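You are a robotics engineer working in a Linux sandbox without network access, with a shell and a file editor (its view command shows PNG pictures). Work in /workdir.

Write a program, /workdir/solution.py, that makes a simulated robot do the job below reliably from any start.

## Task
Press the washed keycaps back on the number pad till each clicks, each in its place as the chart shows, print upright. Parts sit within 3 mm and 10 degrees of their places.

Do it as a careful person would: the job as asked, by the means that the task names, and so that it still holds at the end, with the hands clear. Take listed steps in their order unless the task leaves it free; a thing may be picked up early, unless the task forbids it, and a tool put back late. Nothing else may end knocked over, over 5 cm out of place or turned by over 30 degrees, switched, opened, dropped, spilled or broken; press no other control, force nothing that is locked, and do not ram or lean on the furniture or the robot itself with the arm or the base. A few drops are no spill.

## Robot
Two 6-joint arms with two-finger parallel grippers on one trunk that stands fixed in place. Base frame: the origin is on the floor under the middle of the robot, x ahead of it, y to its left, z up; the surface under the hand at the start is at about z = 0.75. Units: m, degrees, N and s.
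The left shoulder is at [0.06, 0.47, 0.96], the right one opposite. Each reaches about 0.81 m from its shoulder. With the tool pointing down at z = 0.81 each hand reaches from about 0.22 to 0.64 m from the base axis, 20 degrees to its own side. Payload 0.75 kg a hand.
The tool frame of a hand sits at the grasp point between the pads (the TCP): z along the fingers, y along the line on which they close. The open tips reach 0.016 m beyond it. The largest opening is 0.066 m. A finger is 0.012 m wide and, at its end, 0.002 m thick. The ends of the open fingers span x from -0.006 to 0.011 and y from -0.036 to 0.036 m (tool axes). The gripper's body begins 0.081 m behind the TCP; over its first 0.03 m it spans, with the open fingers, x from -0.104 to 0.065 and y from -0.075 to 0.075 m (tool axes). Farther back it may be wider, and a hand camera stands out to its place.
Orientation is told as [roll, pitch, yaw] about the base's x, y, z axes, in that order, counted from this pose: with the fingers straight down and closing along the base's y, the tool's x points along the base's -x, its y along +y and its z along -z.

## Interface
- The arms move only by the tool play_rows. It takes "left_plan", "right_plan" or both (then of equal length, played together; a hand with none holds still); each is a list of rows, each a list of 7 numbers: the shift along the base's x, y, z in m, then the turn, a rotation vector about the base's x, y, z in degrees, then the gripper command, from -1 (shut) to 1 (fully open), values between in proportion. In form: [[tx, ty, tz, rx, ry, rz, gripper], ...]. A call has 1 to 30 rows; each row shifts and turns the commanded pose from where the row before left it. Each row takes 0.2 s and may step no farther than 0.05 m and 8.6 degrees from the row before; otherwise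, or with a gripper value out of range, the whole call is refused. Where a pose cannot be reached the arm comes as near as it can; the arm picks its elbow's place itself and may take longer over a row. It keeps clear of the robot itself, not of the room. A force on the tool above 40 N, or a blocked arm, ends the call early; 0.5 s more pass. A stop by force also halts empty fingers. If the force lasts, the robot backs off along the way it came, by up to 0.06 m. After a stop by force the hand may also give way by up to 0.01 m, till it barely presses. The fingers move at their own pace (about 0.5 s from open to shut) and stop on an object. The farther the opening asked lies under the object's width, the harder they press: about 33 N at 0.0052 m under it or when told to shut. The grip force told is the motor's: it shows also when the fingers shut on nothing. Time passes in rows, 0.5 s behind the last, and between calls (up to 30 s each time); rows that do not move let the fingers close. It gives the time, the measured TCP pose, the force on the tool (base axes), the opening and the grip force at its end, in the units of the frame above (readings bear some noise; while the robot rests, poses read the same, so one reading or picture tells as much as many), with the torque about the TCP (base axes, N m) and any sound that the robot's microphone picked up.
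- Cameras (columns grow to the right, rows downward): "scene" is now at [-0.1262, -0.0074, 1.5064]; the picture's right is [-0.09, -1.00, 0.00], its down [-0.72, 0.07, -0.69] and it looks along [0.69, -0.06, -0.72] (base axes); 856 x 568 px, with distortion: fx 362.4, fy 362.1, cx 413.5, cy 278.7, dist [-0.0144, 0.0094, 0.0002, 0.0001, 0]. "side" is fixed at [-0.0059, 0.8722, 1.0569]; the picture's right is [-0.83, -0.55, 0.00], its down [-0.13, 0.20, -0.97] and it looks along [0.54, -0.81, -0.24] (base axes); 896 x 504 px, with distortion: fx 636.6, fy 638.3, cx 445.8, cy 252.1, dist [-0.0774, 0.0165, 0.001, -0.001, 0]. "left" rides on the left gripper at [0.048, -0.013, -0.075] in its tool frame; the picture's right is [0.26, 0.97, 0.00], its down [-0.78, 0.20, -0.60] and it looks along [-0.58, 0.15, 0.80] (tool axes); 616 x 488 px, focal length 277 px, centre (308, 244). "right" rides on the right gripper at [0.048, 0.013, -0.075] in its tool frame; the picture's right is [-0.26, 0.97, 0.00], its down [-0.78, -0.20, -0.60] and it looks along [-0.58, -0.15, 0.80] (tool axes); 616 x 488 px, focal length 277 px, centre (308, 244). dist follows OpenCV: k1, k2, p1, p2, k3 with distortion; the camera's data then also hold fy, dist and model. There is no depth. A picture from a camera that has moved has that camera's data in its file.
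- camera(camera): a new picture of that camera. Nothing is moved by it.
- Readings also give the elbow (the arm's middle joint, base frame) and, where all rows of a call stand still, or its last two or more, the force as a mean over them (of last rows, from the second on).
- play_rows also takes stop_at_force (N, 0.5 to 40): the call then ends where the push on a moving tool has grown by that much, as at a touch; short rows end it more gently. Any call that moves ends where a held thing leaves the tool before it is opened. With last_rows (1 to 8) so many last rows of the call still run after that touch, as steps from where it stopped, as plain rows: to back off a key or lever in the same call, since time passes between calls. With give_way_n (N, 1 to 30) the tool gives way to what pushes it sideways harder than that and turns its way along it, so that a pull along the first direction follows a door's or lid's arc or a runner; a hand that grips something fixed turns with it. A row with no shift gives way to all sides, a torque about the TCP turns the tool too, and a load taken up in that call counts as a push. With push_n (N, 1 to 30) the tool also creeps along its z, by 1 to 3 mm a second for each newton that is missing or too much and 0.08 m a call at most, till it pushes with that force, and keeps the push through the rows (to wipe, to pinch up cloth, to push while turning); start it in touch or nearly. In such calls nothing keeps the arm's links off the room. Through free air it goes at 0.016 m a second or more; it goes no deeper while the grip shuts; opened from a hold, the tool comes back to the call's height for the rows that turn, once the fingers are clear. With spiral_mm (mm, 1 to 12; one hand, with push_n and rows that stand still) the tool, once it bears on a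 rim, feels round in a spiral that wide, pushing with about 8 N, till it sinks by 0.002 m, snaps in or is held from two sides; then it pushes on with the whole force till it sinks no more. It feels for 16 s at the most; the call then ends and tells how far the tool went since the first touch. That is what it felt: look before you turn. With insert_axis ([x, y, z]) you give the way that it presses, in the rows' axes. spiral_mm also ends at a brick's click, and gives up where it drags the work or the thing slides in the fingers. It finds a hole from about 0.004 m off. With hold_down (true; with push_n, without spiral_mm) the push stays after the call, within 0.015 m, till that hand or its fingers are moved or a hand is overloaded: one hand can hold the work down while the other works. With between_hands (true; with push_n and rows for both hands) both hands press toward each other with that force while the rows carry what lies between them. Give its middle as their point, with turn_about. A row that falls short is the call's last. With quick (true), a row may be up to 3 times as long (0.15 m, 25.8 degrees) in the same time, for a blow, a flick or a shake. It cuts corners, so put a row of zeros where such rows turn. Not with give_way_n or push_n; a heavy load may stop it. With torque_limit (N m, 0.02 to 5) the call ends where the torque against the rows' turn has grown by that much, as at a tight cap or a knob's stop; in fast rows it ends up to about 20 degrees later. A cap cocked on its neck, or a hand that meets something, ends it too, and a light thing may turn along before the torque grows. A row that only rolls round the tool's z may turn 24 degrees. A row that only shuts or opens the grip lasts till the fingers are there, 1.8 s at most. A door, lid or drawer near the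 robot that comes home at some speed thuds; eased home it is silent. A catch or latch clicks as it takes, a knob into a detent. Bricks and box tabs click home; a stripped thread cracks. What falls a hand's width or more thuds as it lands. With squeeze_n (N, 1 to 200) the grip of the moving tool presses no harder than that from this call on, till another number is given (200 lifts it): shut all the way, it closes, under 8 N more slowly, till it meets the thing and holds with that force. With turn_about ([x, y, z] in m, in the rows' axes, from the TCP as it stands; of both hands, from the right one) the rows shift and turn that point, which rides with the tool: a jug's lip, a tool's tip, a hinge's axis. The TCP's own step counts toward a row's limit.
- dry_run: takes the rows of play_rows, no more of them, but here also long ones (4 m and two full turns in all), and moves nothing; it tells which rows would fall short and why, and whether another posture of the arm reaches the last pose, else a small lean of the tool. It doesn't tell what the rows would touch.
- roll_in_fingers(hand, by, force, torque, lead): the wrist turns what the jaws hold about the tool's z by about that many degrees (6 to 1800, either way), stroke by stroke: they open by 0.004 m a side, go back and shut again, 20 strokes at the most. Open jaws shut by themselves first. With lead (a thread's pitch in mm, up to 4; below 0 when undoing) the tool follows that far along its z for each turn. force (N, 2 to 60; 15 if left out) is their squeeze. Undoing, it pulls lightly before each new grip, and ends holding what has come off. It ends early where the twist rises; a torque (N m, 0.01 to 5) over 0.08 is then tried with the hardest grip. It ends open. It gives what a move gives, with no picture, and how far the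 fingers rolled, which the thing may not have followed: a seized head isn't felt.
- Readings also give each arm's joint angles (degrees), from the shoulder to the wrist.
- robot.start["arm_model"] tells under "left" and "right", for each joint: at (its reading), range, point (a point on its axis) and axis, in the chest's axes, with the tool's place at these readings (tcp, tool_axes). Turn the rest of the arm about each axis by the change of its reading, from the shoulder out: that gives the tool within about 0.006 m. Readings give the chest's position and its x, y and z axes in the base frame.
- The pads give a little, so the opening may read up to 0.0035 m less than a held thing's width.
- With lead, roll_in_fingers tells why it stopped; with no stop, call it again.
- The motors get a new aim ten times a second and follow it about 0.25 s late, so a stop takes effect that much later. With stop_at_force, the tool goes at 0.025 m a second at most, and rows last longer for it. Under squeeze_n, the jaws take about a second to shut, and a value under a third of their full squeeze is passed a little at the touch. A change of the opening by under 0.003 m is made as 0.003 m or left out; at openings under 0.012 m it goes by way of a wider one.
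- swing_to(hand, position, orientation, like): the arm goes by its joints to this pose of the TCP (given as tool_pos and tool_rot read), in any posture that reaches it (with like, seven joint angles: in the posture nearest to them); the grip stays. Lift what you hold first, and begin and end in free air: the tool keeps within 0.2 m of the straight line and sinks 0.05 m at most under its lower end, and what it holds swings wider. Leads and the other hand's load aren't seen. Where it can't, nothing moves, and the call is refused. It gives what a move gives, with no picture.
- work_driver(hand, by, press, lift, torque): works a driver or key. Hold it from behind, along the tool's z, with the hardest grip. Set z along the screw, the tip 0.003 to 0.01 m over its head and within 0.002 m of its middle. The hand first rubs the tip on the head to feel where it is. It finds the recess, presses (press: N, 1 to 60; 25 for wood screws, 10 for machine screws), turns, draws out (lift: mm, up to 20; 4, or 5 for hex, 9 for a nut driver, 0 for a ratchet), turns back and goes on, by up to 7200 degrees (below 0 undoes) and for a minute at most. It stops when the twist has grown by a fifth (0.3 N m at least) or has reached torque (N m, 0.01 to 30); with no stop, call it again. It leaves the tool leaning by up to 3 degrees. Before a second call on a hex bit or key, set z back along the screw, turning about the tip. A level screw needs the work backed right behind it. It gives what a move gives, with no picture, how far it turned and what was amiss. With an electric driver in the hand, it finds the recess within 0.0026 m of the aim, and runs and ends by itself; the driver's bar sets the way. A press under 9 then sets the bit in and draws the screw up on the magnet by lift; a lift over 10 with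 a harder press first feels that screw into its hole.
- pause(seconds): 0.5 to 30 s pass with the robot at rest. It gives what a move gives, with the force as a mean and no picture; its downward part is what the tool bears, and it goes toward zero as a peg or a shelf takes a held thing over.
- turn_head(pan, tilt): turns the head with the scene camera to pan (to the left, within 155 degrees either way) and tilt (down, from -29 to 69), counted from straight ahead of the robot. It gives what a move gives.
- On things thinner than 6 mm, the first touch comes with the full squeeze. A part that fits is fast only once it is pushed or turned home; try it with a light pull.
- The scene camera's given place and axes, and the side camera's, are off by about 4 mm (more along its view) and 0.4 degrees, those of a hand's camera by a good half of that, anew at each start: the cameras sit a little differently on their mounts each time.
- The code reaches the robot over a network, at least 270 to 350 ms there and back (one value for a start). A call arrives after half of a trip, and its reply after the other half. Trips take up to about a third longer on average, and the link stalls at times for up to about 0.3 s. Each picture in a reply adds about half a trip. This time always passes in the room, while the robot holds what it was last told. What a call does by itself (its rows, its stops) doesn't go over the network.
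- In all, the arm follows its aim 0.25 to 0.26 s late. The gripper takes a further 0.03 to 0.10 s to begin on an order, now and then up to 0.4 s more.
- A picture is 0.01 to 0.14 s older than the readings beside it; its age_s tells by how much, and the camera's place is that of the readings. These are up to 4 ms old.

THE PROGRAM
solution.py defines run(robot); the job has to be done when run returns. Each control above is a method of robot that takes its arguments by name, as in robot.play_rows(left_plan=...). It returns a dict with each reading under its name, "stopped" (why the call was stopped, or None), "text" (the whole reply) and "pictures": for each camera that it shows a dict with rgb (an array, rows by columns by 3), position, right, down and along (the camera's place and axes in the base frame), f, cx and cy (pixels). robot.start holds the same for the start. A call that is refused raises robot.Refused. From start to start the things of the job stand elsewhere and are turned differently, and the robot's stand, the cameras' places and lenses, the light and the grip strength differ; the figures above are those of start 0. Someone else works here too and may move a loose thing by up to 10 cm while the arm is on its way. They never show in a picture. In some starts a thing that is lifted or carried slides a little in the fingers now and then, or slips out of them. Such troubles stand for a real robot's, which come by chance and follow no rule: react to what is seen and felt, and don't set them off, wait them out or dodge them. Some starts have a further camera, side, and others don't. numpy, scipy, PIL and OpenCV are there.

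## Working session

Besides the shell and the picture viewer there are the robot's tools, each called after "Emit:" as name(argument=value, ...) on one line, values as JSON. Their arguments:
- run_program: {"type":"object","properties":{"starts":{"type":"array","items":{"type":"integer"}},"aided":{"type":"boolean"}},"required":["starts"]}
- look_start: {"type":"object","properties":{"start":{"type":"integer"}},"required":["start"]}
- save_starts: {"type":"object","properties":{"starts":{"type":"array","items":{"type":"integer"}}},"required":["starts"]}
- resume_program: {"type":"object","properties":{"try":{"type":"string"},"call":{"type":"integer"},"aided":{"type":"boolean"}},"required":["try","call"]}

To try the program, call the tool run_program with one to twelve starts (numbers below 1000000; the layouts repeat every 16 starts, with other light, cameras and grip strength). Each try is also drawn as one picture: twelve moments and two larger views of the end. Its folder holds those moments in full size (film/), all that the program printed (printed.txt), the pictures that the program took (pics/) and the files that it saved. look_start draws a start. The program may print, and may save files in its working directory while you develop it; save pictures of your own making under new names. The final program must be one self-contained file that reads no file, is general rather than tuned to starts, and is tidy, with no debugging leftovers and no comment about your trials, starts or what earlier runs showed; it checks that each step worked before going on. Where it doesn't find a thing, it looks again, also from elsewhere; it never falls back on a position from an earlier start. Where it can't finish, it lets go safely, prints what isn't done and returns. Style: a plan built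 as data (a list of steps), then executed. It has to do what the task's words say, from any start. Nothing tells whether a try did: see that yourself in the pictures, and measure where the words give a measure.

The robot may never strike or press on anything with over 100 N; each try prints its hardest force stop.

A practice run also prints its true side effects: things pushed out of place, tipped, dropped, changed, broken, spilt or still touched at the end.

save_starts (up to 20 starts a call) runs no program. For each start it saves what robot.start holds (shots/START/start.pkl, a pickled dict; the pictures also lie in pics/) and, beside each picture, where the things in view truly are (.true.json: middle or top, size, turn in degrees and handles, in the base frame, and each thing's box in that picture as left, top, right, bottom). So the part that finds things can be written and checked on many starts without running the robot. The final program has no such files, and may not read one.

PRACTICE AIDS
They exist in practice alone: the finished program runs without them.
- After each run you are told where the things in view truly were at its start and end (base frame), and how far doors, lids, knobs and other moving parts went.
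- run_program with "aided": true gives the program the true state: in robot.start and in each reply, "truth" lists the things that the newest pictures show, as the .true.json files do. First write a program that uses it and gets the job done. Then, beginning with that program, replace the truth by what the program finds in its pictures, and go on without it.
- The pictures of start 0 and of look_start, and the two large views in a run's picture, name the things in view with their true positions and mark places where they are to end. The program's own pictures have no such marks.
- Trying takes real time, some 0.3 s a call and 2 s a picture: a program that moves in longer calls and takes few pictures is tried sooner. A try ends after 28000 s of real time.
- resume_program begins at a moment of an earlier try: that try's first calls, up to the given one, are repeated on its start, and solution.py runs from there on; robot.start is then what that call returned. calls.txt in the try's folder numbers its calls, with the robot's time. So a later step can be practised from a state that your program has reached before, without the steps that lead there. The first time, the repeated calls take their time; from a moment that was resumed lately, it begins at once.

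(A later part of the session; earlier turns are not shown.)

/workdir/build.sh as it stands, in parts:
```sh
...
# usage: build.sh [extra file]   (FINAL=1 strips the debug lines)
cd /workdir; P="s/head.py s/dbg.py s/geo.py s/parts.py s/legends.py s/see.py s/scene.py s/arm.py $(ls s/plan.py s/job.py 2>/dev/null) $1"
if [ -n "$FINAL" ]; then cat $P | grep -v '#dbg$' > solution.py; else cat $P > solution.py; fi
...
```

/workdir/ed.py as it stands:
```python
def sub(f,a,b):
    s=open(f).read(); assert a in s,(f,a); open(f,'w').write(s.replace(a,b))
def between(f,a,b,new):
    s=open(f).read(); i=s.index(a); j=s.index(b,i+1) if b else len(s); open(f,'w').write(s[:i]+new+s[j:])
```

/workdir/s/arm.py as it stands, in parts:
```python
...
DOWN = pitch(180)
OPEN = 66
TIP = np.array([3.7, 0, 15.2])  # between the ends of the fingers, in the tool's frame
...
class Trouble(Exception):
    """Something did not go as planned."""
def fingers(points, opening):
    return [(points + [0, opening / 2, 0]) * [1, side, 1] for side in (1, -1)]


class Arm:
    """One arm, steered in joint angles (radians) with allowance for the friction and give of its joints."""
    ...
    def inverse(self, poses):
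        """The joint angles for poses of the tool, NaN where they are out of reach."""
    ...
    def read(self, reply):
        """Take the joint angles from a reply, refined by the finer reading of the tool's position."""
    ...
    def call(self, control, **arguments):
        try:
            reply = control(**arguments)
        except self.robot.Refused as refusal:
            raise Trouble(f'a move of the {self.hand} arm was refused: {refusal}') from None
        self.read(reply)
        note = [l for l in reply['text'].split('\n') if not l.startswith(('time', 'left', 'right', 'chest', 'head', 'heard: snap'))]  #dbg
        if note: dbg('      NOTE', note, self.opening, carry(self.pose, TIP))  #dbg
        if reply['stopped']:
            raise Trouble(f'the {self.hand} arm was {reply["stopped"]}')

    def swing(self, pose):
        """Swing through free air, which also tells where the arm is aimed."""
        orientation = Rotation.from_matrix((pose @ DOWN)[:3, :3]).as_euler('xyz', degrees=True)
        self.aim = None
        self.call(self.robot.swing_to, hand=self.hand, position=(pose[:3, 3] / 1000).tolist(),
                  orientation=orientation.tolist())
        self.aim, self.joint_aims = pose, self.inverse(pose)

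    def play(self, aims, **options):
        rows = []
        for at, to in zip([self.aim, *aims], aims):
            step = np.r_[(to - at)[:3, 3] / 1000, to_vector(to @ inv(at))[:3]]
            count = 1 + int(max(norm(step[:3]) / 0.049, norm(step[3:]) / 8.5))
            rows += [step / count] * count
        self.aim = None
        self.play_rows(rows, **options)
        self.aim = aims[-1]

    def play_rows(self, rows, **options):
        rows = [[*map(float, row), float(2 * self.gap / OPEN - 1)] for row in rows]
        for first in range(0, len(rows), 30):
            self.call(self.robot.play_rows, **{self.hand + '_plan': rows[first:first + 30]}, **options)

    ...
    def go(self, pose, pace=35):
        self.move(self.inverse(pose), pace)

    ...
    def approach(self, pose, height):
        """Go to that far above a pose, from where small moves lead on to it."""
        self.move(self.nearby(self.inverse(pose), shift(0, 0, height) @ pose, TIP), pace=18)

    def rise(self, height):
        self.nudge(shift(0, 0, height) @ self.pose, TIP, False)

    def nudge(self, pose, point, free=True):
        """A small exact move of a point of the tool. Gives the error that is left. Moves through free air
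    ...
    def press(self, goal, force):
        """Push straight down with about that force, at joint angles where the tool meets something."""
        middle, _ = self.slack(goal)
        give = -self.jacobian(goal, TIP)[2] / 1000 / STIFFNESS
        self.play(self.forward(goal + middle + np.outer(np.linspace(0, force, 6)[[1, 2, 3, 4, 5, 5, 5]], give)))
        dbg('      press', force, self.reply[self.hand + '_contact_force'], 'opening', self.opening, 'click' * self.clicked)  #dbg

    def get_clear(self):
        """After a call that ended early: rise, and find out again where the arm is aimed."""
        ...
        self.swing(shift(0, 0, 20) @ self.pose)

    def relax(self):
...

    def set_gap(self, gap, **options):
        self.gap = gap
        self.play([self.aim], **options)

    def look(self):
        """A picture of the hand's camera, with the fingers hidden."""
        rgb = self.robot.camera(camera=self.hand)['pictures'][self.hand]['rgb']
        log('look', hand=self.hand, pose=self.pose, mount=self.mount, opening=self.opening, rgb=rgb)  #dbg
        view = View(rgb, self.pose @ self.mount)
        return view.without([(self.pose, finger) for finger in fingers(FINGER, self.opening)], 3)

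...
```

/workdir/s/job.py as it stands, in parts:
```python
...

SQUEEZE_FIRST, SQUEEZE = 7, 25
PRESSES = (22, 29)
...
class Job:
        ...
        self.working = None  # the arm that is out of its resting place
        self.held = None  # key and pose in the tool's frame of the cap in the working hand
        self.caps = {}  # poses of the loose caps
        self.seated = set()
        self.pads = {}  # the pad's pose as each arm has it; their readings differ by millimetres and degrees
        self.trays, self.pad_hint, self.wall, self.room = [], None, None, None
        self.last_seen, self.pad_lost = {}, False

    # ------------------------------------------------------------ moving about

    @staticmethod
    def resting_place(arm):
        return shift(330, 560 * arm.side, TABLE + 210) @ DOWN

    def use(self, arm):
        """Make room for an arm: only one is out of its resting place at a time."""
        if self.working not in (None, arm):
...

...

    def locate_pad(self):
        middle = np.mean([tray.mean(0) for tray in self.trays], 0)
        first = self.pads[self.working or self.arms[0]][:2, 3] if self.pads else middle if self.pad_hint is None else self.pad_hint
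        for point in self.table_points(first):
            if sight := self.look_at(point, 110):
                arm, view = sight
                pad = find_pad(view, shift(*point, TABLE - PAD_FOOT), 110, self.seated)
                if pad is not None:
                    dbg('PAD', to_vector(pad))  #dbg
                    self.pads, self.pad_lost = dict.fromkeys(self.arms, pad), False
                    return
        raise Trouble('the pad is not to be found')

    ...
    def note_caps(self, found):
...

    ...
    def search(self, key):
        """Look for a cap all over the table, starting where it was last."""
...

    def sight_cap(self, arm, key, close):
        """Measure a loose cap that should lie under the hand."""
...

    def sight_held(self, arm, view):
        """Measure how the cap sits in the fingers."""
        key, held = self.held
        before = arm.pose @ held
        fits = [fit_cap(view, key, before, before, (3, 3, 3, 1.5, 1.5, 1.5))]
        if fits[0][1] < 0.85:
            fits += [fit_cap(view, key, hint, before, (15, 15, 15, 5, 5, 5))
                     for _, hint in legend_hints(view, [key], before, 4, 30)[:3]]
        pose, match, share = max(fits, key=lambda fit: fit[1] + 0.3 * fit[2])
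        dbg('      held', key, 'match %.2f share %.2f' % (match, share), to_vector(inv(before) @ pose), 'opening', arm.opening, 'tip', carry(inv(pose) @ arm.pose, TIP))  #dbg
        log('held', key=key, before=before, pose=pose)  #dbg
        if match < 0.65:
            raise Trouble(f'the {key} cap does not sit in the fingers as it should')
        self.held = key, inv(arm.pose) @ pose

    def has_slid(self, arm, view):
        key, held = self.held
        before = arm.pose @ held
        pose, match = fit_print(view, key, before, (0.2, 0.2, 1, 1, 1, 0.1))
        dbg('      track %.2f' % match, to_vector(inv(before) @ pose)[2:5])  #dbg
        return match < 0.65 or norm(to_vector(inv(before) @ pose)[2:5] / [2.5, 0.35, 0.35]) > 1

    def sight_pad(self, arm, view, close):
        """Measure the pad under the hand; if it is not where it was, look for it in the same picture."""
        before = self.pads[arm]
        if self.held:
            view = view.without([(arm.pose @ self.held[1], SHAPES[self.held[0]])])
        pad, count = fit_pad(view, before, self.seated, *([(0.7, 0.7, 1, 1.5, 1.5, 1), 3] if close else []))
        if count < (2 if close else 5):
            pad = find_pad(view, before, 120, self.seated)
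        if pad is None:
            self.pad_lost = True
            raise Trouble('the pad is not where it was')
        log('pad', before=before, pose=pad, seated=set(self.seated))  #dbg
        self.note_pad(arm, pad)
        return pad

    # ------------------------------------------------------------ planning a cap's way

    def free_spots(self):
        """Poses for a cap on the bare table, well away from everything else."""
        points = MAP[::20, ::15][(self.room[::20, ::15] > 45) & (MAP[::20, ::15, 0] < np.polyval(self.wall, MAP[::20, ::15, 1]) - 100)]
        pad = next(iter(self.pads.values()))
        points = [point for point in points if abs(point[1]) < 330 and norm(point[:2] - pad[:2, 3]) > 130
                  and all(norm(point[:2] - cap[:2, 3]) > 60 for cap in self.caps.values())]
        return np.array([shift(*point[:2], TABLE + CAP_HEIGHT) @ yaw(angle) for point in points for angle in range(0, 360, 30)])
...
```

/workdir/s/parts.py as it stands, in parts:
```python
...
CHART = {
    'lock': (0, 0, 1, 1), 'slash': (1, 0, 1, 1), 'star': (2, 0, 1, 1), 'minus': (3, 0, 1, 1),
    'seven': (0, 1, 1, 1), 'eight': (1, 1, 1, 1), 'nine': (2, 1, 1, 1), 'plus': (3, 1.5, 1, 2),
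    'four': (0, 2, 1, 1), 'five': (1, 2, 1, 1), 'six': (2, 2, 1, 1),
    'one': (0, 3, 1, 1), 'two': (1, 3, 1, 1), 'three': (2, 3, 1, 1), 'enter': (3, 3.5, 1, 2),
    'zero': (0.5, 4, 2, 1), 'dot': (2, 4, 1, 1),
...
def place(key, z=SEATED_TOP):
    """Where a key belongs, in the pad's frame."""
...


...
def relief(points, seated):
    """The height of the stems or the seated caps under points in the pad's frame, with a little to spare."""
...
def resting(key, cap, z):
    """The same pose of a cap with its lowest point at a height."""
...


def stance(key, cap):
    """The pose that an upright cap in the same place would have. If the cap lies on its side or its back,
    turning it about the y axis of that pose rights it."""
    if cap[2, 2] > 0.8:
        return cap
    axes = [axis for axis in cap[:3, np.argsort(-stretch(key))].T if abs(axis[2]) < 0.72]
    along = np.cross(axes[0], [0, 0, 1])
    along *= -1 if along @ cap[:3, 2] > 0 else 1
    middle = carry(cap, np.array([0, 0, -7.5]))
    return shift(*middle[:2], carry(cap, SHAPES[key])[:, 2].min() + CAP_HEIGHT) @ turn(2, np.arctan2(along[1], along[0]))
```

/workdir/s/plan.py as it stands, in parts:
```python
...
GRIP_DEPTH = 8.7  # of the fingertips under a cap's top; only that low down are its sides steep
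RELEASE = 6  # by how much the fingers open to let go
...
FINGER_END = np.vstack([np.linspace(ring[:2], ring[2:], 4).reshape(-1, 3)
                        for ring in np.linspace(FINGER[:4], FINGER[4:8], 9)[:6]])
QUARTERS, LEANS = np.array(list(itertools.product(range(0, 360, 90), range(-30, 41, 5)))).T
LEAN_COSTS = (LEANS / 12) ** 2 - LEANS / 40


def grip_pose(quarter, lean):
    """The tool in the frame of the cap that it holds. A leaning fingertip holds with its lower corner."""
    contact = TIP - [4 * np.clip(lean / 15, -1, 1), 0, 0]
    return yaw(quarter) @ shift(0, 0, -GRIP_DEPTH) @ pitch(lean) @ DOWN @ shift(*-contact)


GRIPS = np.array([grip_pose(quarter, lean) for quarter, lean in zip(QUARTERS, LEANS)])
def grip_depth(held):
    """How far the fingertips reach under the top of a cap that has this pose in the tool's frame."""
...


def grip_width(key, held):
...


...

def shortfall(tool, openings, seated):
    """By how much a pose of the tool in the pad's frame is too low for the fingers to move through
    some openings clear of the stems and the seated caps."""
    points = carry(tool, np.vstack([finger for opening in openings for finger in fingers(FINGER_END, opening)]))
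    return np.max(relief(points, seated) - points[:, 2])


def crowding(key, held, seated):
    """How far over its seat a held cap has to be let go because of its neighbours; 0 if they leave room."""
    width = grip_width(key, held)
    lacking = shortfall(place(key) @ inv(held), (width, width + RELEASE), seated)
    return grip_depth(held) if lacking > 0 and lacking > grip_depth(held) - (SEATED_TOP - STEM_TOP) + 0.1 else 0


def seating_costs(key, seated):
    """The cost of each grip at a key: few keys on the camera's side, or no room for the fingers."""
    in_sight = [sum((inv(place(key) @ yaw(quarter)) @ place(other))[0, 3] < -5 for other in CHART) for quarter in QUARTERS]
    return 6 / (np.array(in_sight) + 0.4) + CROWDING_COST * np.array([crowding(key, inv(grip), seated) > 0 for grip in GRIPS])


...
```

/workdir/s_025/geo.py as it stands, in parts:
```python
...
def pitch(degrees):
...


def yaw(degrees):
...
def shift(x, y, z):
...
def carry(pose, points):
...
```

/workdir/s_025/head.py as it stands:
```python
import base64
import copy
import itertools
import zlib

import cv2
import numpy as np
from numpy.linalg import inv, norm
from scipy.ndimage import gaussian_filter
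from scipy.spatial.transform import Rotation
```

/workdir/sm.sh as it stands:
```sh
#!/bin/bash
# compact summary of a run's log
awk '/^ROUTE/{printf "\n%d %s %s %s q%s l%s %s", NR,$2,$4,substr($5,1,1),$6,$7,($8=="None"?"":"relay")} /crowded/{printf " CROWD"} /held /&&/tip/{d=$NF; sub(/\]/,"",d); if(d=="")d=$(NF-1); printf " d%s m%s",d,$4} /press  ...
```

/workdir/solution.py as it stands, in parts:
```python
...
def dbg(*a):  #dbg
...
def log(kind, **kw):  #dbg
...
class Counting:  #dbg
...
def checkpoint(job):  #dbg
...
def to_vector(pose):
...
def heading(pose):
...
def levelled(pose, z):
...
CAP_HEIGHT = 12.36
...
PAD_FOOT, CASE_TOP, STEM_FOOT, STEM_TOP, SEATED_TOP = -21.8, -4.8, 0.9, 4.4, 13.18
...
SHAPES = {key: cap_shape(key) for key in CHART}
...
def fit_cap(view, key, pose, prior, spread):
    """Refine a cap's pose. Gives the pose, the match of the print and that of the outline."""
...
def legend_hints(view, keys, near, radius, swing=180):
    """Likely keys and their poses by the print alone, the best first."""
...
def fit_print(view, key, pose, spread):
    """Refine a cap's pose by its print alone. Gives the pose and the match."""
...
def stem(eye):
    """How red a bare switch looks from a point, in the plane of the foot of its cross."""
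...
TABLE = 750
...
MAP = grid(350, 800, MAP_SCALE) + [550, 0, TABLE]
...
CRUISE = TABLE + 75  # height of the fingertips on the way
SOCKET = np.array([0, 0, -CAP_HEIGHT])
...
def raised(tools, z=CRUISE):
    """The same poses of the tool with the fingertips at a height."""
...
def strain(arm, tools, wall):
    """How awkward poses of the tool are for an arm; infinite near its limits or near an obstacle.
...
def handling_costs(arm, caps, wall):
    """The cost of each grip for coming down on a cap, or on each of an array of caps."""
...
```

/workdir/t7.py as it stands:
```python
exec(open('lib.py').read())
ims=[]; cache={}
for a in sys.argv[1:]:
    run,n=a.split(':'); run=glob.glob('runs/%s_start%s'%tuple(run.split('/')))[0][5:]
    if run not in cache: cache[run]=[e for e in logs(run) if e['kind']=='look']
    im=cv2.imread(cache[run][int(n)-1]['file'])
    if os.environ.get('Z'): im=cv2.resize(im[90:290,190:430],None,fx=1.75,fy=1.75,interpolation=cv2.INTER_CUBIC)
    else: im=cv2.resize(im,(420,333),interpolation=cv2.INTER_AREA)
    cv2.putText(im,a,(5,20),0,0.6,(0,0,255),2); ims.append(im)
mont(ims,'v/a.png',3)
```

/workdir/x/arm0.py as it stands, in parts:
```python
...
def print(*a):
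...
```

```bash
cd /workdir && ls runs/025_start0 runs/025_start0/pics | head -30; ./sm.sh 025_start0; python t7.py 025/0:20 025/0:22 025/0:24 025/0:100 025/0:120 025/0:159; cat shots/1/pics/*scene*.true.json | head -c 1500; ls shots/1 shots/1/pics
```

```text
runs/025_start0:
calls.txt
dbg.txt
film
film.png
log.pkl
pics
printed.txt
solution.py

runs/025_start0/pics:
000_left.json
000_left.png
000_right.json
000_right.png
000_scene.json
000_scene.png
000_side.json
000_side.png
005_left.json
005_left.png
009_right.json
009_right.png
013_scene.json
013_scene.png
015_left.json
015_left.png
018_left.json
018_left.png
021_left.json

47 four 7.2 r q90 l0 relay d-9.35 m0.89
59 four 0.7 l q270 l0 d-8.9 m0.91 p22*
93 six 7.2 r q90 l0 relay d-9.01 m0.95
107 six 0.7 l q0 l0 d-8.64 m0.91 p22*
132 lock 0.7 l q90 l0 d-8.5 m0.95 p22*
166 star 2.3 l q0 l0 d-9.65 m0.93 p22 p29 d-12.19 m0.91 NOCLICK [0.3 0.24 0.19] TIP p22*
201 dot 7.5 r q270 l5 relay d-9.76 m0.94
214 dot 0.4 l q270 l0 d-9.01 m0.90 p22*
251 five 1.3 l q0 l0 d-9.52 m0.95 p22*
289 slash 7.6 r q180 l0 relay d-9.4 m0.93
303 slash 1.1 l q0 l0 d-9.5 m0.79 p22*
335 minus 8.1 r q90 l0 relay d-8.8 m0.94
349 minus 1.7 l q0 l-5 d-7.94 m0.76 p22*
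376 zero 7.8 r q180 l0 relay d-9.15 m0.96
389 zero 1.3 l q180 l5 d-8.79 m0.91 p22 p29*
423 seven 7.3 r q180 l0 relay d-9.26 m0.93
435 seven 0.8 l q90 l0 d-8.36 m0.89 p22*
465 nine 1.1 l q90 l5 d-8.62 m0.95 p22 p29*
492 one 8.0 r q180 l5 relay d-8.81 m0.96
504 one 0.6 l q270 l0 d-9.89 m0.93 p22*
531 three 0.7 l q270 l0 d-8.13 m0.94 p22*
563 enter 2.5 l q0 l-5 d-8.47 m0.87 p22 p29*
591 eight 13.8 r q180 l5 relay d-9.18 m0.96
604 eight 5.8 l q90 l0 CROWD d-4.71 m0.93 p22* !628:the pad is not where it was { NOTE ['heard: pop, pop', 'stops so far: 1, the hardest at 40 N', 'stopped in row 4 (left hand): the force on the tool passed its limit at 40 N (the readings are from after the stop); the commanded pose is now the measured one'] 49.6 [457.84 41.76 795.92]} !658:the left arm was stopped in row 4 (left hand): the force on the tool p { NOTE ['heard: thud', 'stops so far: 1, the hardest at 40 N'] 66.0 [457.91 133.97 855.89]}
671 two 6.1 l q180 l0 CROWD d-5.92 m0.93 p22*
729 plus 12.3 l q90 l-20 CROWD d-3.45 m0.89 d-3.81 m0.61 !756:the plus cap does not sit in the fingers as it should
770 plus 9.0 l q90 l-20 CROWD d-2.57 m0.87 d-2.91 m0.61 !795:the plus cap does not sit in the fingers as it should
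809 plus 9.0 l q90 l-20 CROWD d-2.83 m0.85 d-3.16 m0.60 !832:the plus cap does not sit in the fingers as it should
{"time_s": 0.0, "things": [{"name": "number pad", "centre": [0.455, -0.009, 0.758], "size": [0.092, 0.119, 0.017], "yaw": -21.0, "tilt": 0, "foot_top_z": [0.75, 0.767], "box": [367, 275, 419, 314]}, {"name": "lock keycap", "centre": [0.456, 0.274, 0.76], "size": [0.018, 0.018, 0.012], "yaw": -100.0, "tilt": 0, "foot_top_z": [0.754, 0.766], "box": [284, 296, 292, 304]}, {"name": "slash keycap", "centre": [0.412, -0.233, 0.76], "size": [0.018, 0.018, 0.012], "yaw": -100.0, "tilt": 0, "foot_top_z": [0.754, 0.766], "box": [474, 298, 482, 305]}, {"name": "star keycap", "centre": [0.509, 0.404, 0.76], "size": [0.018, 0.018, 0.012], "yaw": -99.0, "tilt": 0, "foot_top_z": [0.754, 0.766], "box": [238, 284, 248, 291]}, {"name": "minus keycap", "centre": [0.47, -0.242, 0.76], "size": [0.018, 0.018, 0.012], "yaw": -29.0, "tilt": 0, "foot_top_z": [0.754, 0.766], "box": [473, 280, 481, 289]}, {"name": "seven keycap", "centre": [0.399, -0.294, 0.76], "size": [0.018, 0.018, 0.012], "yaw": -109.0, "tilt": 0, "foot_top_z": [0.754, 0.766], "box": [498, 300, 506, 309]}, {"name": "eight keycap", "centre": [0.504, -0.375, 0.76], "size": [0.018, 0.018, 0.012], "yaw": -89.0, "tilt": 0, "foot_top_z": [0.754, 0.766], "box": [517, 270, 524, 276]}, {"name": "nine keycap", "centre": [0.392, 0.333, 0.76], "size": [0.018, 0.018, 0.012], "yaw": 170.0, "tilt": 0, "foot_top_z": [0.754, 0.766], "box": [256, 318, 266, 326]}, {"name": "plus keycap", "centre": [0.51, 0.333, 0.76], "size": [0.018, 0.037, 0.012], "shots/1:
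pics
start.pkl

shots/1/pics:
000_left.json
000_left.png
000_left.true.json
000_right.json
000_right.png
000_right.true.json
000_scene.json
000_scene.png
000_scene.true.json
000_side.json
000_side.png
000_side.true.json
```

View /workdir/v/a.png

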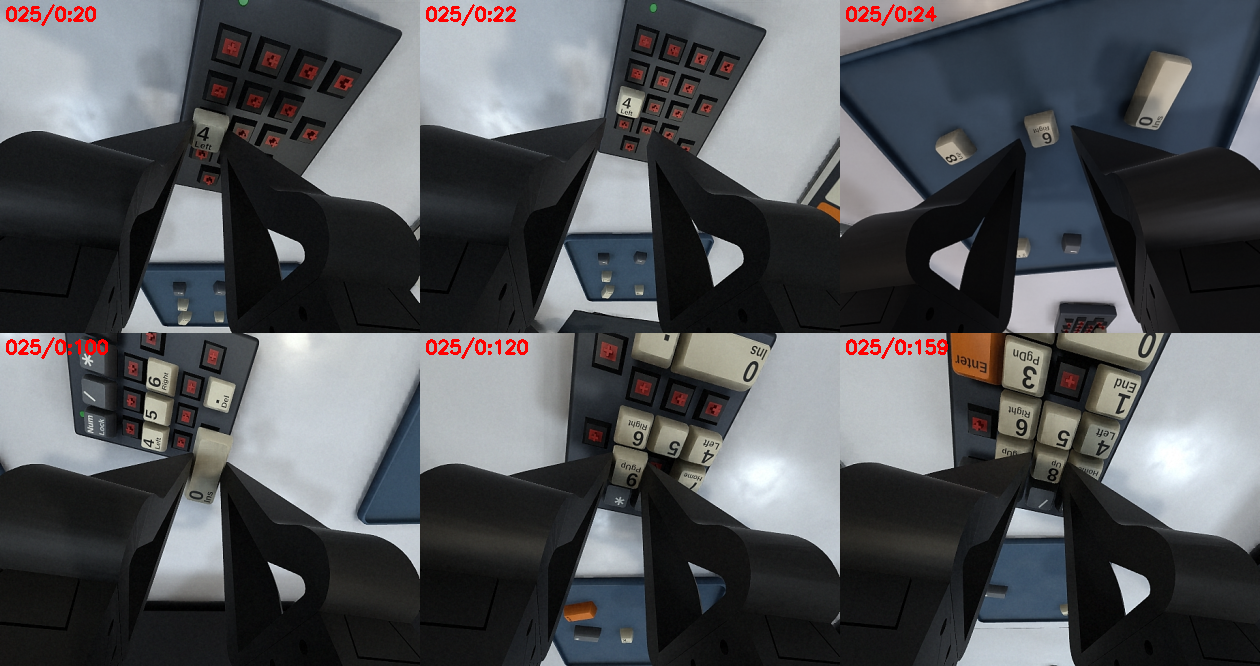

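```bash
cd /workdir && cat > /tmp/e.py <<'EOF'
from ed import *
sub('s/head.py','import base64\n','import base64\nimport collections\n')
# ---- plan
between('s/plan.py','def shortfall(',None,'''def shortfall(tool, openings, seated):
    """By how much a pose of the tool in the pad's frame is too low for the fingers to move through
    some openings clear of the stems and the seated caps."""
    points = carry(tool, np.vstack([finger for opening in openings for finger in fingers(FINGER_END, opening)]))
    return np.max(relief(points, seated) - points[:, 2])


def is_crowded(key, held, seated):
    """Whether seated caps are in the way of the fingers that hold a cap at its place and open there."""
    tool, width = place(key) @ inv(held), grip_width(key, held)
    with_caps, without = (shortfall(tool, (width, width + RELEASE), caps) for caps in (seated, ()))
    return with_caps > max(without, 0)


def seating_costs(key, seated):
    """The cost of each grip at a key: few keys on the camera's side, or no room for the fingers."""
    in_sight = [sum((inv(place(key) @ yaw(quarter)) @ place(other))[0, 3] < -5 for other in CHART) for quarter in QUARTERS]
    return 6 / (np.array(in_sight) + 0.4) + CROWDING_COST * np.array([is_crowded(key, inv(grip), seated) for grip in GRIPS])
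''')
sub('s/plan.py','''LEAN_COSTS = (LEANS / 12) ** 2 - LEANS / 40
''','''LEAN_COSTS = (LEANS / 12) ** 2 - LEANS / 40
CROWDING_COST, DETOUR_COST, SETBACK_COST = 4, 5, 1.5
RIGHTING = shift(0, 0, -4) @ pitch(70) @ shift(0, 0, 7)  # a turn after which a tumbled cap falls on its next face
''')
sub('s/plan.py','''def grip_pose(quarter, lean):
    """The tool in the frame of the cap that it holds. A leaning fingertip holds with its lower corner."""
    contact = TIP - [4 * np.clip(lean / 15, -1, 1), 0, 0]
    return yaw(quarter) @ shift(0, 0, -GRIP_DEPTH) @ pitch(lean) @ DOWN @ shift(*-contact)
''','''def contact(tool):
    """The point of the tool that touches things: a leaning fingertip does so with its lower corner."""
    return TIP - [4 * np.clip(tool[2, 0] / 0.26, -1, 1), 0, 0]


def grip_pose(quarter, lean):
    """The tool in the frame of the cap that it holds."""
    tool = yaw(quarter) @ shift(0, 0, -GRIP_DEPTH) @ pitch(lean) @ DOWN
    return tool @ shift(*-contact(tool))
''')
# ---- parts
sub('s/parts.py','''def stance(key, cap):''','''def is_upright(cap):
    return cap[2, 2] > 0.8


def stance(key, cap):''')
sub('s/parts.py','''    if cap[2, 2] > 0.8:
        return cap
''','''    if is_upright(cap):
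        return cap
''')
# ---- arm
sub('s/arm.py','''        except self.robot.Refused as refusal:
''','''        except self.robot.Refused as refusal:
            self.aim = None
''')
sub('s/arm.py','''        if reply['stopped']:
''','''        if reply['stopped']:
            self.aim = None
''')
sub('s/arm.py','''        self.aim = None
        self.call(self.robot.swing_to''','''        self.call(self.robot.swing_to''')
sub('s/arm.py','''        self.aim = None
        self.play_rows(rows, **options)
''','''        self.play_rows(rows)
''')
sub('s/arm.py','def play(self, aims, **options):','def play(self, aims):')
sub('s/arm.py','self.play([self.aim], **options)','self.play_rows([np.zeros(6)], **options)')
EOF
python /tmp/e.py && PARTS="head legends geo parts see scene arm plan" python - <<'EOF'
exec(open('lib.py').read())
for lean in (-20,0,20):
    g=grip_pose(0,lean); print(lean, contact(g), grip_depth(inv(g)), g[2,0], carry(g,np.array([48,0,-75])))
ORDER='four six lock star dot five slash minus zero seven nine one three enter eight two plus'.split()
for i,k in enumerate(ORDER):
    c=np.array([is_crowded(k,inv(g),ORDER[:i]) for g in GRIPS]).reshape(4,-1)
    print(k.ljust(6),' '.join(''.join('X' if v else '.' for v in r) for r in c))
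EOF
```

```text
-20 [ 7.7  0.  15.2] 9.042020143325669 -0.3420201433256688 [-68.72   0.    62.28]
0 [ 3.7  0.  15.2] 8.700000000000001 -1.2246467991473532e-16 [-44.3   0.   81.5]
20 [-0.3  0.  15.2] 9.042020143325669 0.3420201433256686 [-14.54   0.    92.58]
four   ............... ............... ............... ...............
six    ............... ............... ............... ...............
lock   ............... ............... ............... ...............
star   ............... ............... ............... ...............
dot    ............... ............... ............... ...............
five   ............... XXXXXXXXXXXXXXX ............... XXXXXXXXXXXXXXX
slash  ............... XXXXXXXXXXXXXXX ............... XXXXXXXXXXXXXXX
minus  ............... XXXXXXXXXXXXXXX ............... XXXXXXXXXXXXXXX
zero   ............... XXXXXXXXXXXXXXX ............... XXXXXXXXXXXXXXX
seven  XXXXXXXXXXXXXXX .............XX XXXXXXXXXXXXXXX .............XX
nine   XXXXXXXXXXXXXXX .............XX XXXXXXXXXXXXXXX .............XX
one    XXXXXXXXXXXXXXX .............XX XXXXXXXXXXXXXXX .............XX
three  XXXXXXXXXXXXXXX .............XX XXXXXXXXXXXXXXX .............XX
enter  ............... XXXXXXXXXXXXXXX .............XX XXXXXXXXXXXXXXX
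eight  XXXXXXXXXXXXXXX XXXXXXXXXXXXXXX XXXXXXXXXXXXXXX XXXXXXXXXXXXXXX
two    XXXXXXXXXXXXXXX XXXXXXXXXXXXXXX XXXXXXXXXXXXXXX XXXXXXXXXXXXXXX
plus   XXXXXXXXXXXXXXX XXXXXXXXXXXXXXX XXXXXXXXXXXXXXX XXXXXXXXXXXXXXX
```

```bash
cd /workdir && cat > /tmp/e.py <<'EOF'
from ed import *
f='s/job.py'
between(f,'SQUEEZE_FIRST, SQUEEZE','    # ------------------------------------------------------------ moving about','''LIGHT_SQUEEZE, FIRM_SQUEEZE = 7, 25
PRESSES = (22, 29)


class Job:
    """What is known of the pad and the caps, and the steps that the plan is made of."""

    def __init__(self, robot):
        self.robot = robot
        self.arms = [Arm(robot, 'left'), Arm(robot, 'right')]
        self.working = None  # the arm that is out of its resting place
        self.held = None  # key and pose in the tool's frame of the cap in the working hand
        self.caps = {}  # poses of the loose caps
        self.last_seen = {}  # where on the table to begin looking for a cap
        self.seated = set()
        self.pads = {}  # the pad's pose as each arm has it; their readings differ by millimetres and degrees
        self.pad_lost = True
        self.trays, self.pad_hint, self.wall, self.room = [], None, None, None
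        self.setbacks = collections.Counter()  # how often a key, hand and quarter turn have led to trouble

''')
sub(f,'''    def locate_pad(self):
        middle''','''    def locate_pad(self):
        """Look for the pad all over the table, unless its place is known."""
        if not self.pad_lost:
            return
        middle''')
between(f,'    def sight_held(','    def sight_pad(','''    def sight_held(self, arm, view):
        """Measure how the cap sits in the fingers. True if it is there and held well enough."""
        key, held = self.held
        before = arm.pose @ held
        fits = [fit_cap(view, key, before, before, (3, 3, 3, 1.5, 1.5, 1.5))]
        if fits[0][1] < 0.85:
            fits += [fit_cap(view, key, hint, before, (15, 15, 15, 5, 5, 5))
                     for _, hint in legend_hints(view, [key], before, 4, 30)[:3]]
        pose, match, share = max(fits, key=lambda fit: fit[1] + 0.3 * fit[2])
        dbg('      held', key, 'match %.2f share %.2f' % (match, share), to_vector(inv(before) @ pose), 'opening', arm.opening, 'tip', carry(inv(pose) @ arm.pose, TIP))  #dbg
        log('held', key=key, before=before, pose=pose)  #dbg
        if match > 0.65:
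            self.held = key, inv(arm.pose) @ pose
        return match > 0.65 and grip_depth(self.held[1]) > 3

    def check_grip(self, arm, view):
        if not self.sight_held(arm, view):
            raise Trouble(f'the {self.held[0]} cap does not sit in the fingers as it should')

    def has_slid(self, arm, view):
        key, held = self.held
        before = arm.pose @ held
        pose, match = fit_print(view, key, before, (0.2, 0.2, 1, 1, 1, 0.1))
        dbg('      track %.2f' % match, to_vector(inv(before) @ pose)[2:5])  #dbg
        return match < 0.65 or norm(to_vector(inv(before) @ pose)[2:5] / [2.5, 0.35, 0.35]) > 1

''')
sub(f,'''    def sight_pad(self, arm, view, close):
        """Measure the pad under the hand; if it is not where it was, look for it in the same picture."""
''','''    def sight_pad(self, arm, view, close):
        """Measure the pad under the hand; if it is not where it was, look for it in the same picture."""
''')
between(f,'    # ------------------------------------------------------------ planning a cap',None,'''    def sight_on_stem(self, arm, key):
        """How far a cap that has been let go over its stem lies from its seat, or None if it is not on it."""
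        view, near = arm.look(), self.pads[arm] @ place(key, SEATED_TOP + 1)
        cap, match, share = fit_cap(view, key, near, near, (8, 8, 5, 2, 2, 2))
        off = inv(self.sight_pad(arm, view.without([(cap, SHAPES[key])]), True) @ place(key)) @ cap
        dbg('    ON STEM %.2f %.2f' % (match, share), to_vector(off))  #dbg
        if match > 0.7 and norm(off[:2, 3]) < 2.5 and off[2, 3] < 5 and norm(to_vector(off)[:3]) < 15:
            return off[:3, 3]

    # ------------------------------------------------------------ planning a cap's way

    def free_spots(self):
        """Poses for a cap on the bare table, well away from everything else."""
        points, room = MAP[::20, ::15], self.room[::20, ::15]
        points = points[(room > 45) & (points[..., 0] < np.polyval(self.wall, points[..., 1]) - 100) & (abs(points[..., 1]) < 330)]
        taken = [(pad, 130) for pad in self.pads.values()] + [(cap, 60) for cap in self.caps.values()]
        return np.array([shift(*point[:2], TABLE + CAP_HEIGHT) @ yaw(angle) for point in points for angle in range(0, 360, 30)
                         if all(norm(point[:2] - thing[:2, 3]) > distance for thing, distance in taken)])

    def route(self, key):
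        """The arm and the grip for a cap, and where it is to be put down if it cannot go straight to its
        stem: to be taken by another grip, or to be turned over."""
        cap, spots = self.caps[key], self.free_spots()
        frame = stance(key, cap)
        if is_upright(cap):
            ends, end_costs = {arm: [pad @ place(key)] for arm, pad in self.pads.items()}, seating_costs(key, self.seated)
        else:
            ends, end_costs = dict.fromkeys(self.arms, spots @ RIGHTING), np.where(QUARTERS % 180, np.inf, 0)
        take, finish, at_spots = {}, {}, {}
        for arm in self.arms:
            setbacks = SETBACK_COST * np.array([self.setbacks[key, arm.hand, quarter] for quarter in QUARTERS])
            take[arm] = LEAN_COSTS + setbacks + handling_costs(arm, frame @ GRIPS, self.wall)
            finish[arm] = end_costs + handling_costs(arm, np.array(ends[arm])[:, None] @ GRIPS, self.wall)
            at_spots[arm] = handling_costs(arm, spots[:, None] @ GRIPS, self.wall)
        onward = np.min([(LEAN_COSTS + at_spots[arm] + finish[arm].min(0)).min(1) for arm in self.arms], 0)
        routes = []
        for arm in self.arms:
            for costs, targets in ((finish[arm], None if is_upright(cap) else ends[arm]),
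                                   (DETOUR_COST + at_spots[arm] + onward[:, None] + spots[:, :1, 3] / 200, spots)):
                target, grip = np.unravel_index((take[arm] + costs).argmin(), costs.shape)
                routes.append((take[arm][grip] + costs[target, grip], arm, grip, None if targets is None else targets[target]))
        cost, arm, grip, spot = min(routes, key=lambda route: route[0])
        dbg('ROUTE', key, 'cost %.1f' % cost, arm.hand, QUARTERS[grip], LEANS[grip], None if spot is None else to_vector(spot), 't=%d' % (_time.time() - _T0))  #dbg
        if not np.isfinite(cost):
            raise Trouble(f'the {key} cap or its place is out of reach')
        return arm, grip, None if spot is None else resting(key, spot @ inv(frame) @ cap, TABLE)

    # ------------------------------------------------------------ handling a cap

    def pick(self, arm, key, grip):
        """Take a loose cap and lift it."""
        self.use(arm)
        tool = stance(key, self.caps[key]) @ grip
        arm.gap = grip_width(key, inv(tool) @ self.caps[key]) + 10
        arm.go(raised(tool))
        arm.approach(stance(key, self.sight_cap(arm, key, False)) @ grip, GRIP_DEPTH + 8)
        cap = self.sight_cap(arm, key, True)
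        tool = stance(key, cap) @ grip
        for _ in range(10):
            error = arm.nudge(tool, TIP)
            dbg('      grasp error', error, error @ tool[:3, :3])  #dbg
            if abs(error @ tool[:3, 1]) < 1.2 and norm(error[:2]) < 1.6 and abs(error[2]) < 1:
                break
        else:
            raise Trouble(f'the fingers do not get to the {key} cap')
        arm.grip(LIGHT_SQUEEZE)
        self.held = key, inv(arm.pose) @ self.caps.pop(key)
        if arm.opening < 8:
            raise Trouble(f'the fingers missed the {key} cap')
        arm.go(raised(arm.pose), pace=20)
        if is_upright(cap):
            self.check_grip(arm, arm.look())

    def holding(self, arm, cap):
        """The tool's pose that brings the held cap to a pose, leaning a little if the arm falls short."""
        outward = yaw(np.degrees(np.arctan2(*(cap[:2, 3] - arm.shoulder[:2])[::-1])))
        pivot = shift(*carry(cap, SOCKET)) @ outward
        for lean in range(7):
            tool = pivot @ pitch(-lean) @ inv(pivot) @ cap @ inv(self.held[1])
            if arm.inverse(tool)[1] < np.radians(66.5):
                return tool
        raise Trouble(f'the {self.held[0]} cap cannot be brought there in this grip')

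    def steer(self, arm, cap, free=True):
        """Bring the held cap's socket to where a close pose has it. Gives the error that is left."""
        return arm.nudge(cap @ inv(self.held[1]), carry(self.held[1], SOCKET), free)

    def let_go(self, arm, more=RELEASE):
        self.held = None
        arm.set_gap(min(arm.opening + more, OPEN))

    def put_down(self, arm, spot):
        """Lower the held cap till it meets the table, and leave it there."""
        key = self.held[0]
        arm.go(raised(self.holding(arm, spot)))
        arm.approach(self.holding(arm, spot), 14)
        for lower in range(3, 30, 6):
            error = self.steer(arm, shift(0, 0, -lower) @ spot, False)
            dbg('      down', lower, error, arm.reply[arm.hand + '_contact_force'])  #dbg
            if error[2] > 4:
                break
        arm.relax()
        cap = arm.pose @ self.held[1]
        self.last_seen[key] = cap[:2, 3]
        if cap[2, 2] > 0.97:
            self.note_caps({key: levelled(cap, cap[2, 3])})
        self.let_go(arm, 10)
        arm.rise(18)
        arm.go(raised(arm.pose), pace=20)

    def hover(self, arm, key):
        """Bring the held cap high over its place, and measure both."""
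        for _ in range(3):
            arm.go(raised(self.holding(arm, self.pads[arm] @ place(key))))
            if self.has_slid(arm, view := arm.look()):
                self.check_grip(arm, view)
            pad = self.sight_pad(arm, view, False)
            if norm((raised(self.holding(arm, pad @ place(key))) - arm.pose)[:2, 3]) < 20:
                return
        raise Trouble('the pad keeps moving')

    def line_up(self, arm, key, height, tolerance):
        """Bring the held cap straight over its seat, by that height or a little more. True if it is there."""
        over = place(key, SEATED_TOP + height + 1.7)
        arm.approach(self.holding(arm, self.pads[arm] @ over), 6)
        for _ in range(7):
            if self.has_slid(arm, view := arm.look()):
                return False
            pad = self.sight_pad(arm, view, True)
            off = inv(pad @ over) @ arm.pose @ self.held[1]
            x, y, z = carry(off, SOCKET) - SOCKET
            dbg('    over', np.array([x, y, z]), to_vector(off)[:3])  #dbg
            if np.hypot(x, y) < tolerance and abs(z) < 1.8 and abs(heading(off)) < 2:
                return True
            if np.hypot(x, y) > 8:
                return False
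            for _ in range(6):
                error = self.steer(arm, pad @ over)
                dbg('      steer', error)  #dbg
                if norm(error[:2]) < 0.8 * tolerance and abs(error[2]) < 1.5:
                    break
        return False

    def press_until_click(self, arm, key):
        goal = arm.joints
        try:
            for force in PRESSES:
                if not arm.clicked:
                    arm.press(goal, force)
            arm.relax()
        finally:
            if arm.clicked:
                self.seated.add(key)

    def press_held(self, arm, key):
        """Lower the held cap on to its stem and press. True if it has found the stem."""
        for _ in range(4):
            error = self.steer(arm, self.pads[arm] @ place(key), False)
            dbg('    contact', error, arm.reply[arm.hand + '_contact_force'], arm.opening)  #dbg
            if arm.clicked or norm(error[:2]) < 1.1 and error[2] < 2.8:
                break
        if not arm.clicked and norm(error[:2]) > 1.5:
            return False
        arm.grip(FIRM_SQUEEZE)
        self.press_until_click(arm, key)
        if arm.clicked:
            return True
        self.check_grip(arm, view := arm.look())
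        off = carry(inv(self.sight_pad(arm, view, True) @ place(key)) @ arm.pose @ self.held[1], SOCKET) - SOCKET
        dbg('    NO CLICK at', off)  #dbg
        return norm(off[:2]) < 1.5 and off[2] < 2.3

    def press_loose(self, arm, key):
        """Press a cap that lies loose on its stem home with the shut fingers."""
        for _ in range(3):
            if (off := self.sight_on_stem(arm, key)) is None:
                raise Trouble(f'the {key} cap does not lie on its stem')
            opening, tip = arm.gap, contact(arm.pose)
            on_top = shift(*(self.pads[arm] @ place(key))[:3, 3] - carry(arm.pose, tip)) @ arm.pose
            arm.set_gap(0)
            for height, tolerance in (off[2] + 4, 1.2), (0, 2.5):
                for _ in range(6):
                    error = arm.nudge(shift(0, 0, height) @ on_top, tip, height > 0)
                    dbg('    FINGERTIP', error)  #dbg
                    if norm(error[:2]) < tolerance:
                        break
            self.press_until_click(arm, key)
            arm.rise(12)
            if arm.clicked:
                return
            arm.set_gap(opening)
        raise Trouble(f'the {key} cap does not click')

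    def seat(self, arm, key):
        """Bring the held cap on to its stem and press it home. Where seated caps leave no room for the
        fingers, it is let go with the fingertips just over them and slips down between them."""
        arm.clicked = False
        for _ in range(4):
            self.hover(arm, key)
            depth = grip_depth(self.held[1])
            if is_crowded(key, self.held[1], self.seated):
                dbg('    crowded')  #dbg
                if self.line_up(arm, key, depth, 0.65):
                    break
            elif self.line_up(arm, key, STEM_TOP + CAP_HEIGHT - SEATED_TOP + 0.5, 0.8) and self.press_held(arm, key):
                break
            dbg('RETRY', key)  #dbg
            arm.rise(12)
        else:
            raise Trouble(f'the {key} cap did not find its stem')
        self.last_seen[key] = arm.pose[:2, 3]
        self.let_go(arm)
        arm.rise(SEATED_TOP + 12 - carry(inv(self.pads[arm]) @ arm.pose, TIP)[2])
        if key not in self.seated:
            self.press_loose(arm, key)
        arm.go(raised(arm.pose), pace=20)
        self.sight_pad(arm, arm.look(), False)

    def mount(self, key):
        """Bring a cap from wherever it lies on to its stem."""
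        for _ in range(7):
            if key in self.seated:
                return
            self.locate_pad()
            if key not in self.caps:
                self.search(key)
            dbg('CHECK', checkpoint(self))  #dbg
            arm, grip, spot = self.route(key)
            try:
                self.pick(arm, key, GRIPS[grip])
                self.seat(arm, key) if spot is None else self.put_down(arm, spot)
            except Trouble:
                self.setbacks[key, arm.hand, QUARTERS[grip]] += 1
                raise
        raise Trouble(f'no grip was found that brings the {key} cap to its place')

    def recover(self):
        """After trouble: get the working hand clear and empty."""
        arm = self.working
        if arm is None:
            return
        if self.held:
            self.last_seen[self.held[0]] = arm.pose[:2, 3]
            if self.held[0] in self.seated or arm.opening < 8:
                self.let_go(arm)
        if arm.aim is None:
            arm.get_clear()
        elif carry(arm.pose, TIP)[2] < CRUISE - 10:
            arm.rise(15)
            arm.go(raised(arm.pose), pace=20)
        arm.look()  #dbg
        if self.held and arm.opening > 8:
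            spots = self.free_spots()
            costs = strain(arm, spots @ inv(self.held[1]), self.wall) + norm((spots - arm.pose)[:, :2, 3], axis=1) / 100
            self.put_down(arm, spots[costs.argmin()])
        self.held = None

    def rest(self):
        self.use(None)


# In this order all but the last three caps can be held on two sides that have no neighbour yet.
ORDER = ['four', 'six', 'lock', 'star', 'dot', 'five', 'slash', 'minus', 'zero',
         'seven', 'nine', 'one', 'three', 'enter', 'eight', 'two', 'plus']
PLAN = [('wake',), ('survey_table',), ('locate_caps',), ('locate_pad',), *[('mount', key) for key in ORDER], ('rest',)]


def run(robot):
    robot = Counting(robot)  #dbg
    job, troubles = Job(robot), 0
    for name, *arguments in PLAN:
        for attempt in range(3):
            try:
                getattr(job, name)(*arguments)
                break
            except Trouble as trouble:
                dbg('TROUBLE', trouble)  #dbg
                print('trouble:', str(trouble)[:90])
                troubles += 1
                if troubles > 7 or 'pad is not to be found' in str(trouble): return
                job.recover()
                if 'found' in str(trouble): break
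    print('done', len(job.seated))
''')
sub('s/arm.py','''    def look(self):''','''    def grip(self, squeeze):
        self.set_gap(0, squeeze_n=squeeze)

    def look(self):''')
EOF
python /tmp/e.py
cat > x/e6.py <<'EOF'

ORDER = ['four', 'six', 'eight', 'two', 'five', 'minus', 'enter', 'nine', 'plus', 'dot', 'one', 'zero', 'three', 'slash', 'star', 'seven', 'lock']
PLAN = [('wake',), ('survey_table',), ('locate_caps',), ('locate_pad',), *[('mount', key) for key in ORDER], ('rest',)]
EOF
./build.sh x/e6.py; python -m pyflakes solution.py 2>&1 | head
```

```text
1418 solution.py
python3.13: No module named pyflakes
```

Emit:
run_program(starts=[2,8])

```text
start 2: the program crashed; ended at 0 s after 0 calls; force stops 0; side effects: none; picture: runs/033_start2/film.png
truly, at the start (base frame, m): number pad middle [0.444, 0.182, 0.758], turned -161.0 degrees; lock keycap middle [0.465, 0.353, 0.76], turned -102.0 degrees; slash keycap middle [0.414, -0.122, 0.76], turned -90.0 degrees; star keycap middle [0.523, 0.482, 0.76], turned -101.0 degrees; minus keycap middle [0.473, -0.119, 0.76], turned -18.0 degrees; seven keycap middle [0.413, -0.185, 0.76], turned -98.0 degrees; eight keycap middle [0.531, -0.244, 0.76], turned -78.0 degrees; nine keycap middle [0.404, 0.414, 0.76], turned 168.0 degrees; plus keycap middle [0.522, 0.411, 0.76], turned -104.0 degrees; four keycap middle [0.47, -0.182, 0.76], turned -88.0 degrees; five keycap middle [0.468, 0.484, 0.76], turned -96.0 degrees; six keycap middle [0.473, -0.245, 0.76], turned 3.0 degrees; one keycap middle [0.527, -0.181, 0.76], turned -66.0 degrees; two keycap middle [0.408, 0.481, 0.76], turned -68.0 degrees; three keycap middle [0.467, 0.417, 0.76], turned -177.0 degrees; enter keycap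 middle [0.523, 0.351, 0.76], turned -75.0 degrees
truly, at the end (base frame, m): number pad middle [0.444, 0.182, 0.758], turned -161.0 degrees; lock keycap middle [0.465, 0.353, 0.76], turned -102.0 degrees; slash keycap middle [0.414, -0.122, 0.76], turned -90.0 degrees; star keycap middle [0.523, 0.482, 0.76], turned -101.0 degrees; minus keycap middle [0.473, -0.119, 0.76], turned -18.0 degrees; seven keycap middle [0.413, -0.185, 0.76], turned -98.0 degrees; eight keycap middle [0.531, -0.244, 0.76], turned -78.0 degrees; nine keycap middle [0.404, 0.414, 0.76], turned 168.0 degrees; plus keycap middle [0.522, 0.411, 0.76], turned -104.0 degrees; four keycap middle [0.47, -0.182, 0.76], turned -88.0 degrees; five keycap middle [0.468, 0.484, 0.76], turned -96.0 degrees; six keycap middle [0.473, -0.245, 0.76], turned 3.0 degrees; one keycap middle [0.527, -0.181, 0.76], turned -66.0 degrees; two keycap middle [0.408, 0.481, 0.76], turned -68.0 degrees; three keycap middle [0.467, 0.417, 0.76], turned -177.0 degrees; enter keycap middle [0.523, 0.351, 0.76], turned -75.0 degrees
Traceback (most recent call last):
  File "solution.py", line 873, in <module>
    class Job:
  File "solution.py", line 1136, in Job
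    def let_go(self, arm, more=RELEASE):
                               ^^^^^^^
NameError: name 'RELEASE' is not defined

start 8: the program crashed; ended at 0 s after 0 calls; force stops 0; side effects: none; picture: runs/033_start8/film.png
truly, at the start (base frame, m): number pad middle [0.432, 0.003, 0.758], turned 150.0 degrees; lock keycap middle [0.454, 0.202, 0.76], turned -103.0 degrees; slash keycap middle [0.395, -0.277, 0.76], turned -100.0 degrees; star keycap middle [0.516, 0.329, 0.76], turned -103.0 degrees; minus keycap middle [0.454, -0.285, 0.76], turned -29.0 degrees; seven keycap middle [0.382, -0.339, 0.76], turned -109.0 degrees; eight keycap middle [0.488, -0.419, 0.76], turned -89.0 degrees; nine keycap middle [0.394, 0.265, 0.76], turned 167.0 degrees; plus keycap middle [0.513, 0.258, 0.76], turned -106.0 degrees; four keycap middle [0.439, -0.346, 0.76], turned -98.0 degrees; five keycap middle [0.46, 0.333, 0.76], turned -97.0 degrees; six keycap middle [0.431, -0.409, 0.76], turned -8.0 degrees; one keycap middle [0.495, -0.356, 0.76], turned -77.0 degrees; two keycap middle [0.4, 0.331, 0.76], turned -70.0 degrees; three keycap middle [0.458, 0.266, 0.76], turned -178.0 degrees; enter keycap middle [0.512, 0.198, 0.76], turned -76.0 degrees
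truly, at the end (base frame, m): number pad middle [0.432, 0.003, 0.758], turned 150.0 degrees; lock keycap middle [0.454, 0.202, 0.76], turned -103.0 degrees; slash keycap middle [0.395, -0.277, 0.76], turned -100.0 degrees; star keycap middle [0.516, 0.329, 0.76], turned -103.0 degrees; minus keycap middle [0.454, -0.285, 0.76], turned -29.0 degrees; seven keycap middle [0.382, -0.339, 0.76], turned -109.0 degrees; eight keycap middle [0.488, -0.419, 0.76], turned -89.0 degrees; nine keycap middle [0.394, 0.265, 0.76], turned 167.0 degrees; plus keycap middle [0.513, 0.258, 0.76], turned -106.0 degrees; four keycap middle [0.439, -0.346, 0.76], turned -98.0 degrees; five keycap middle [0.46, 0.333, 0.76], turned -97.0 degrees; six keycap middle [0.431, -0.409, 0.76], turned -8.0 degrees; one keycap middle [0.495, -0.356, 0.76], turned -77.0 degrees; two keycap middle [0.4, 0.331, 0.76], turned -70.0 degrees; three keycap middle [0.458, 0.266, 0.76], turned -178.0 degrees; enter keycap middle [0.512, 0.198, 0.76], turned -76.0 degrees
Traceback (most recent call last):
  File "solution.py", line 873, in <module>
    class Job:
  File "solution.py", line 1136, in Job
    def let_go(self, arm, more=RELEASE):
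                               ^^^^^^^
NameError: name 'RELEASE' is not defined
```

```bash
cd /workdir && sed -i 's|\$(ls s/plan.py s/job.py 2>/dev/null)|s/plan.py s/job.py|; s|^python3 -c .*|python3 lint.py \&\& wc -l solution.py|' build.sh && cat > lint.py <<'EOF'
import ast,runpy,builtins,dis,types,re,sys
src=open('solution.py').read(); g=runpy.run_path('solution.py')
def walk(c):
    for i in dis.get_instructions(c):
        if i.opname=='LOAD_GLOBAL' and i.argval not in g and not hasattr(builtins,i.argval): print('UNDEFINED',i.argval,c.co_name)
    for k in c.co_consts:
        if isinstance(k,types.CodeType): walk(k)
walk(compile(src,'s','exec'))
t=ast.parse(src)
attrs={n.name for n in ast.walk(t) if isinstance(n,ast.FunctionDef)}|{n.attr for n in ast.walk(t) if isinstance(n,ast.Attribute) and isinstance(n.ctx,ast.Store)}
for n in ast.walk(t):
    if isinstance(n,ast.Attribute) and isinstance(n.value,ast.Name) and n.value.id in('self','arm','job','view','Job') and n.attr not in attrs and n.attr!='__dict__': print('NO ATTR',n.value.id,n.attr,n.lineno)
for name in sorted(attrs|{k for k in g if k.isupper()}):
    if len(re.findall(r'\b%s\b'%name,src))<2 and not name.startswith('__') and name not in('run','restore'): print('unused',name)
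EOF
./build.sh x/e6.py
```

```text
unused CASE_TOP
unused on_plane
1418 solution.py
```

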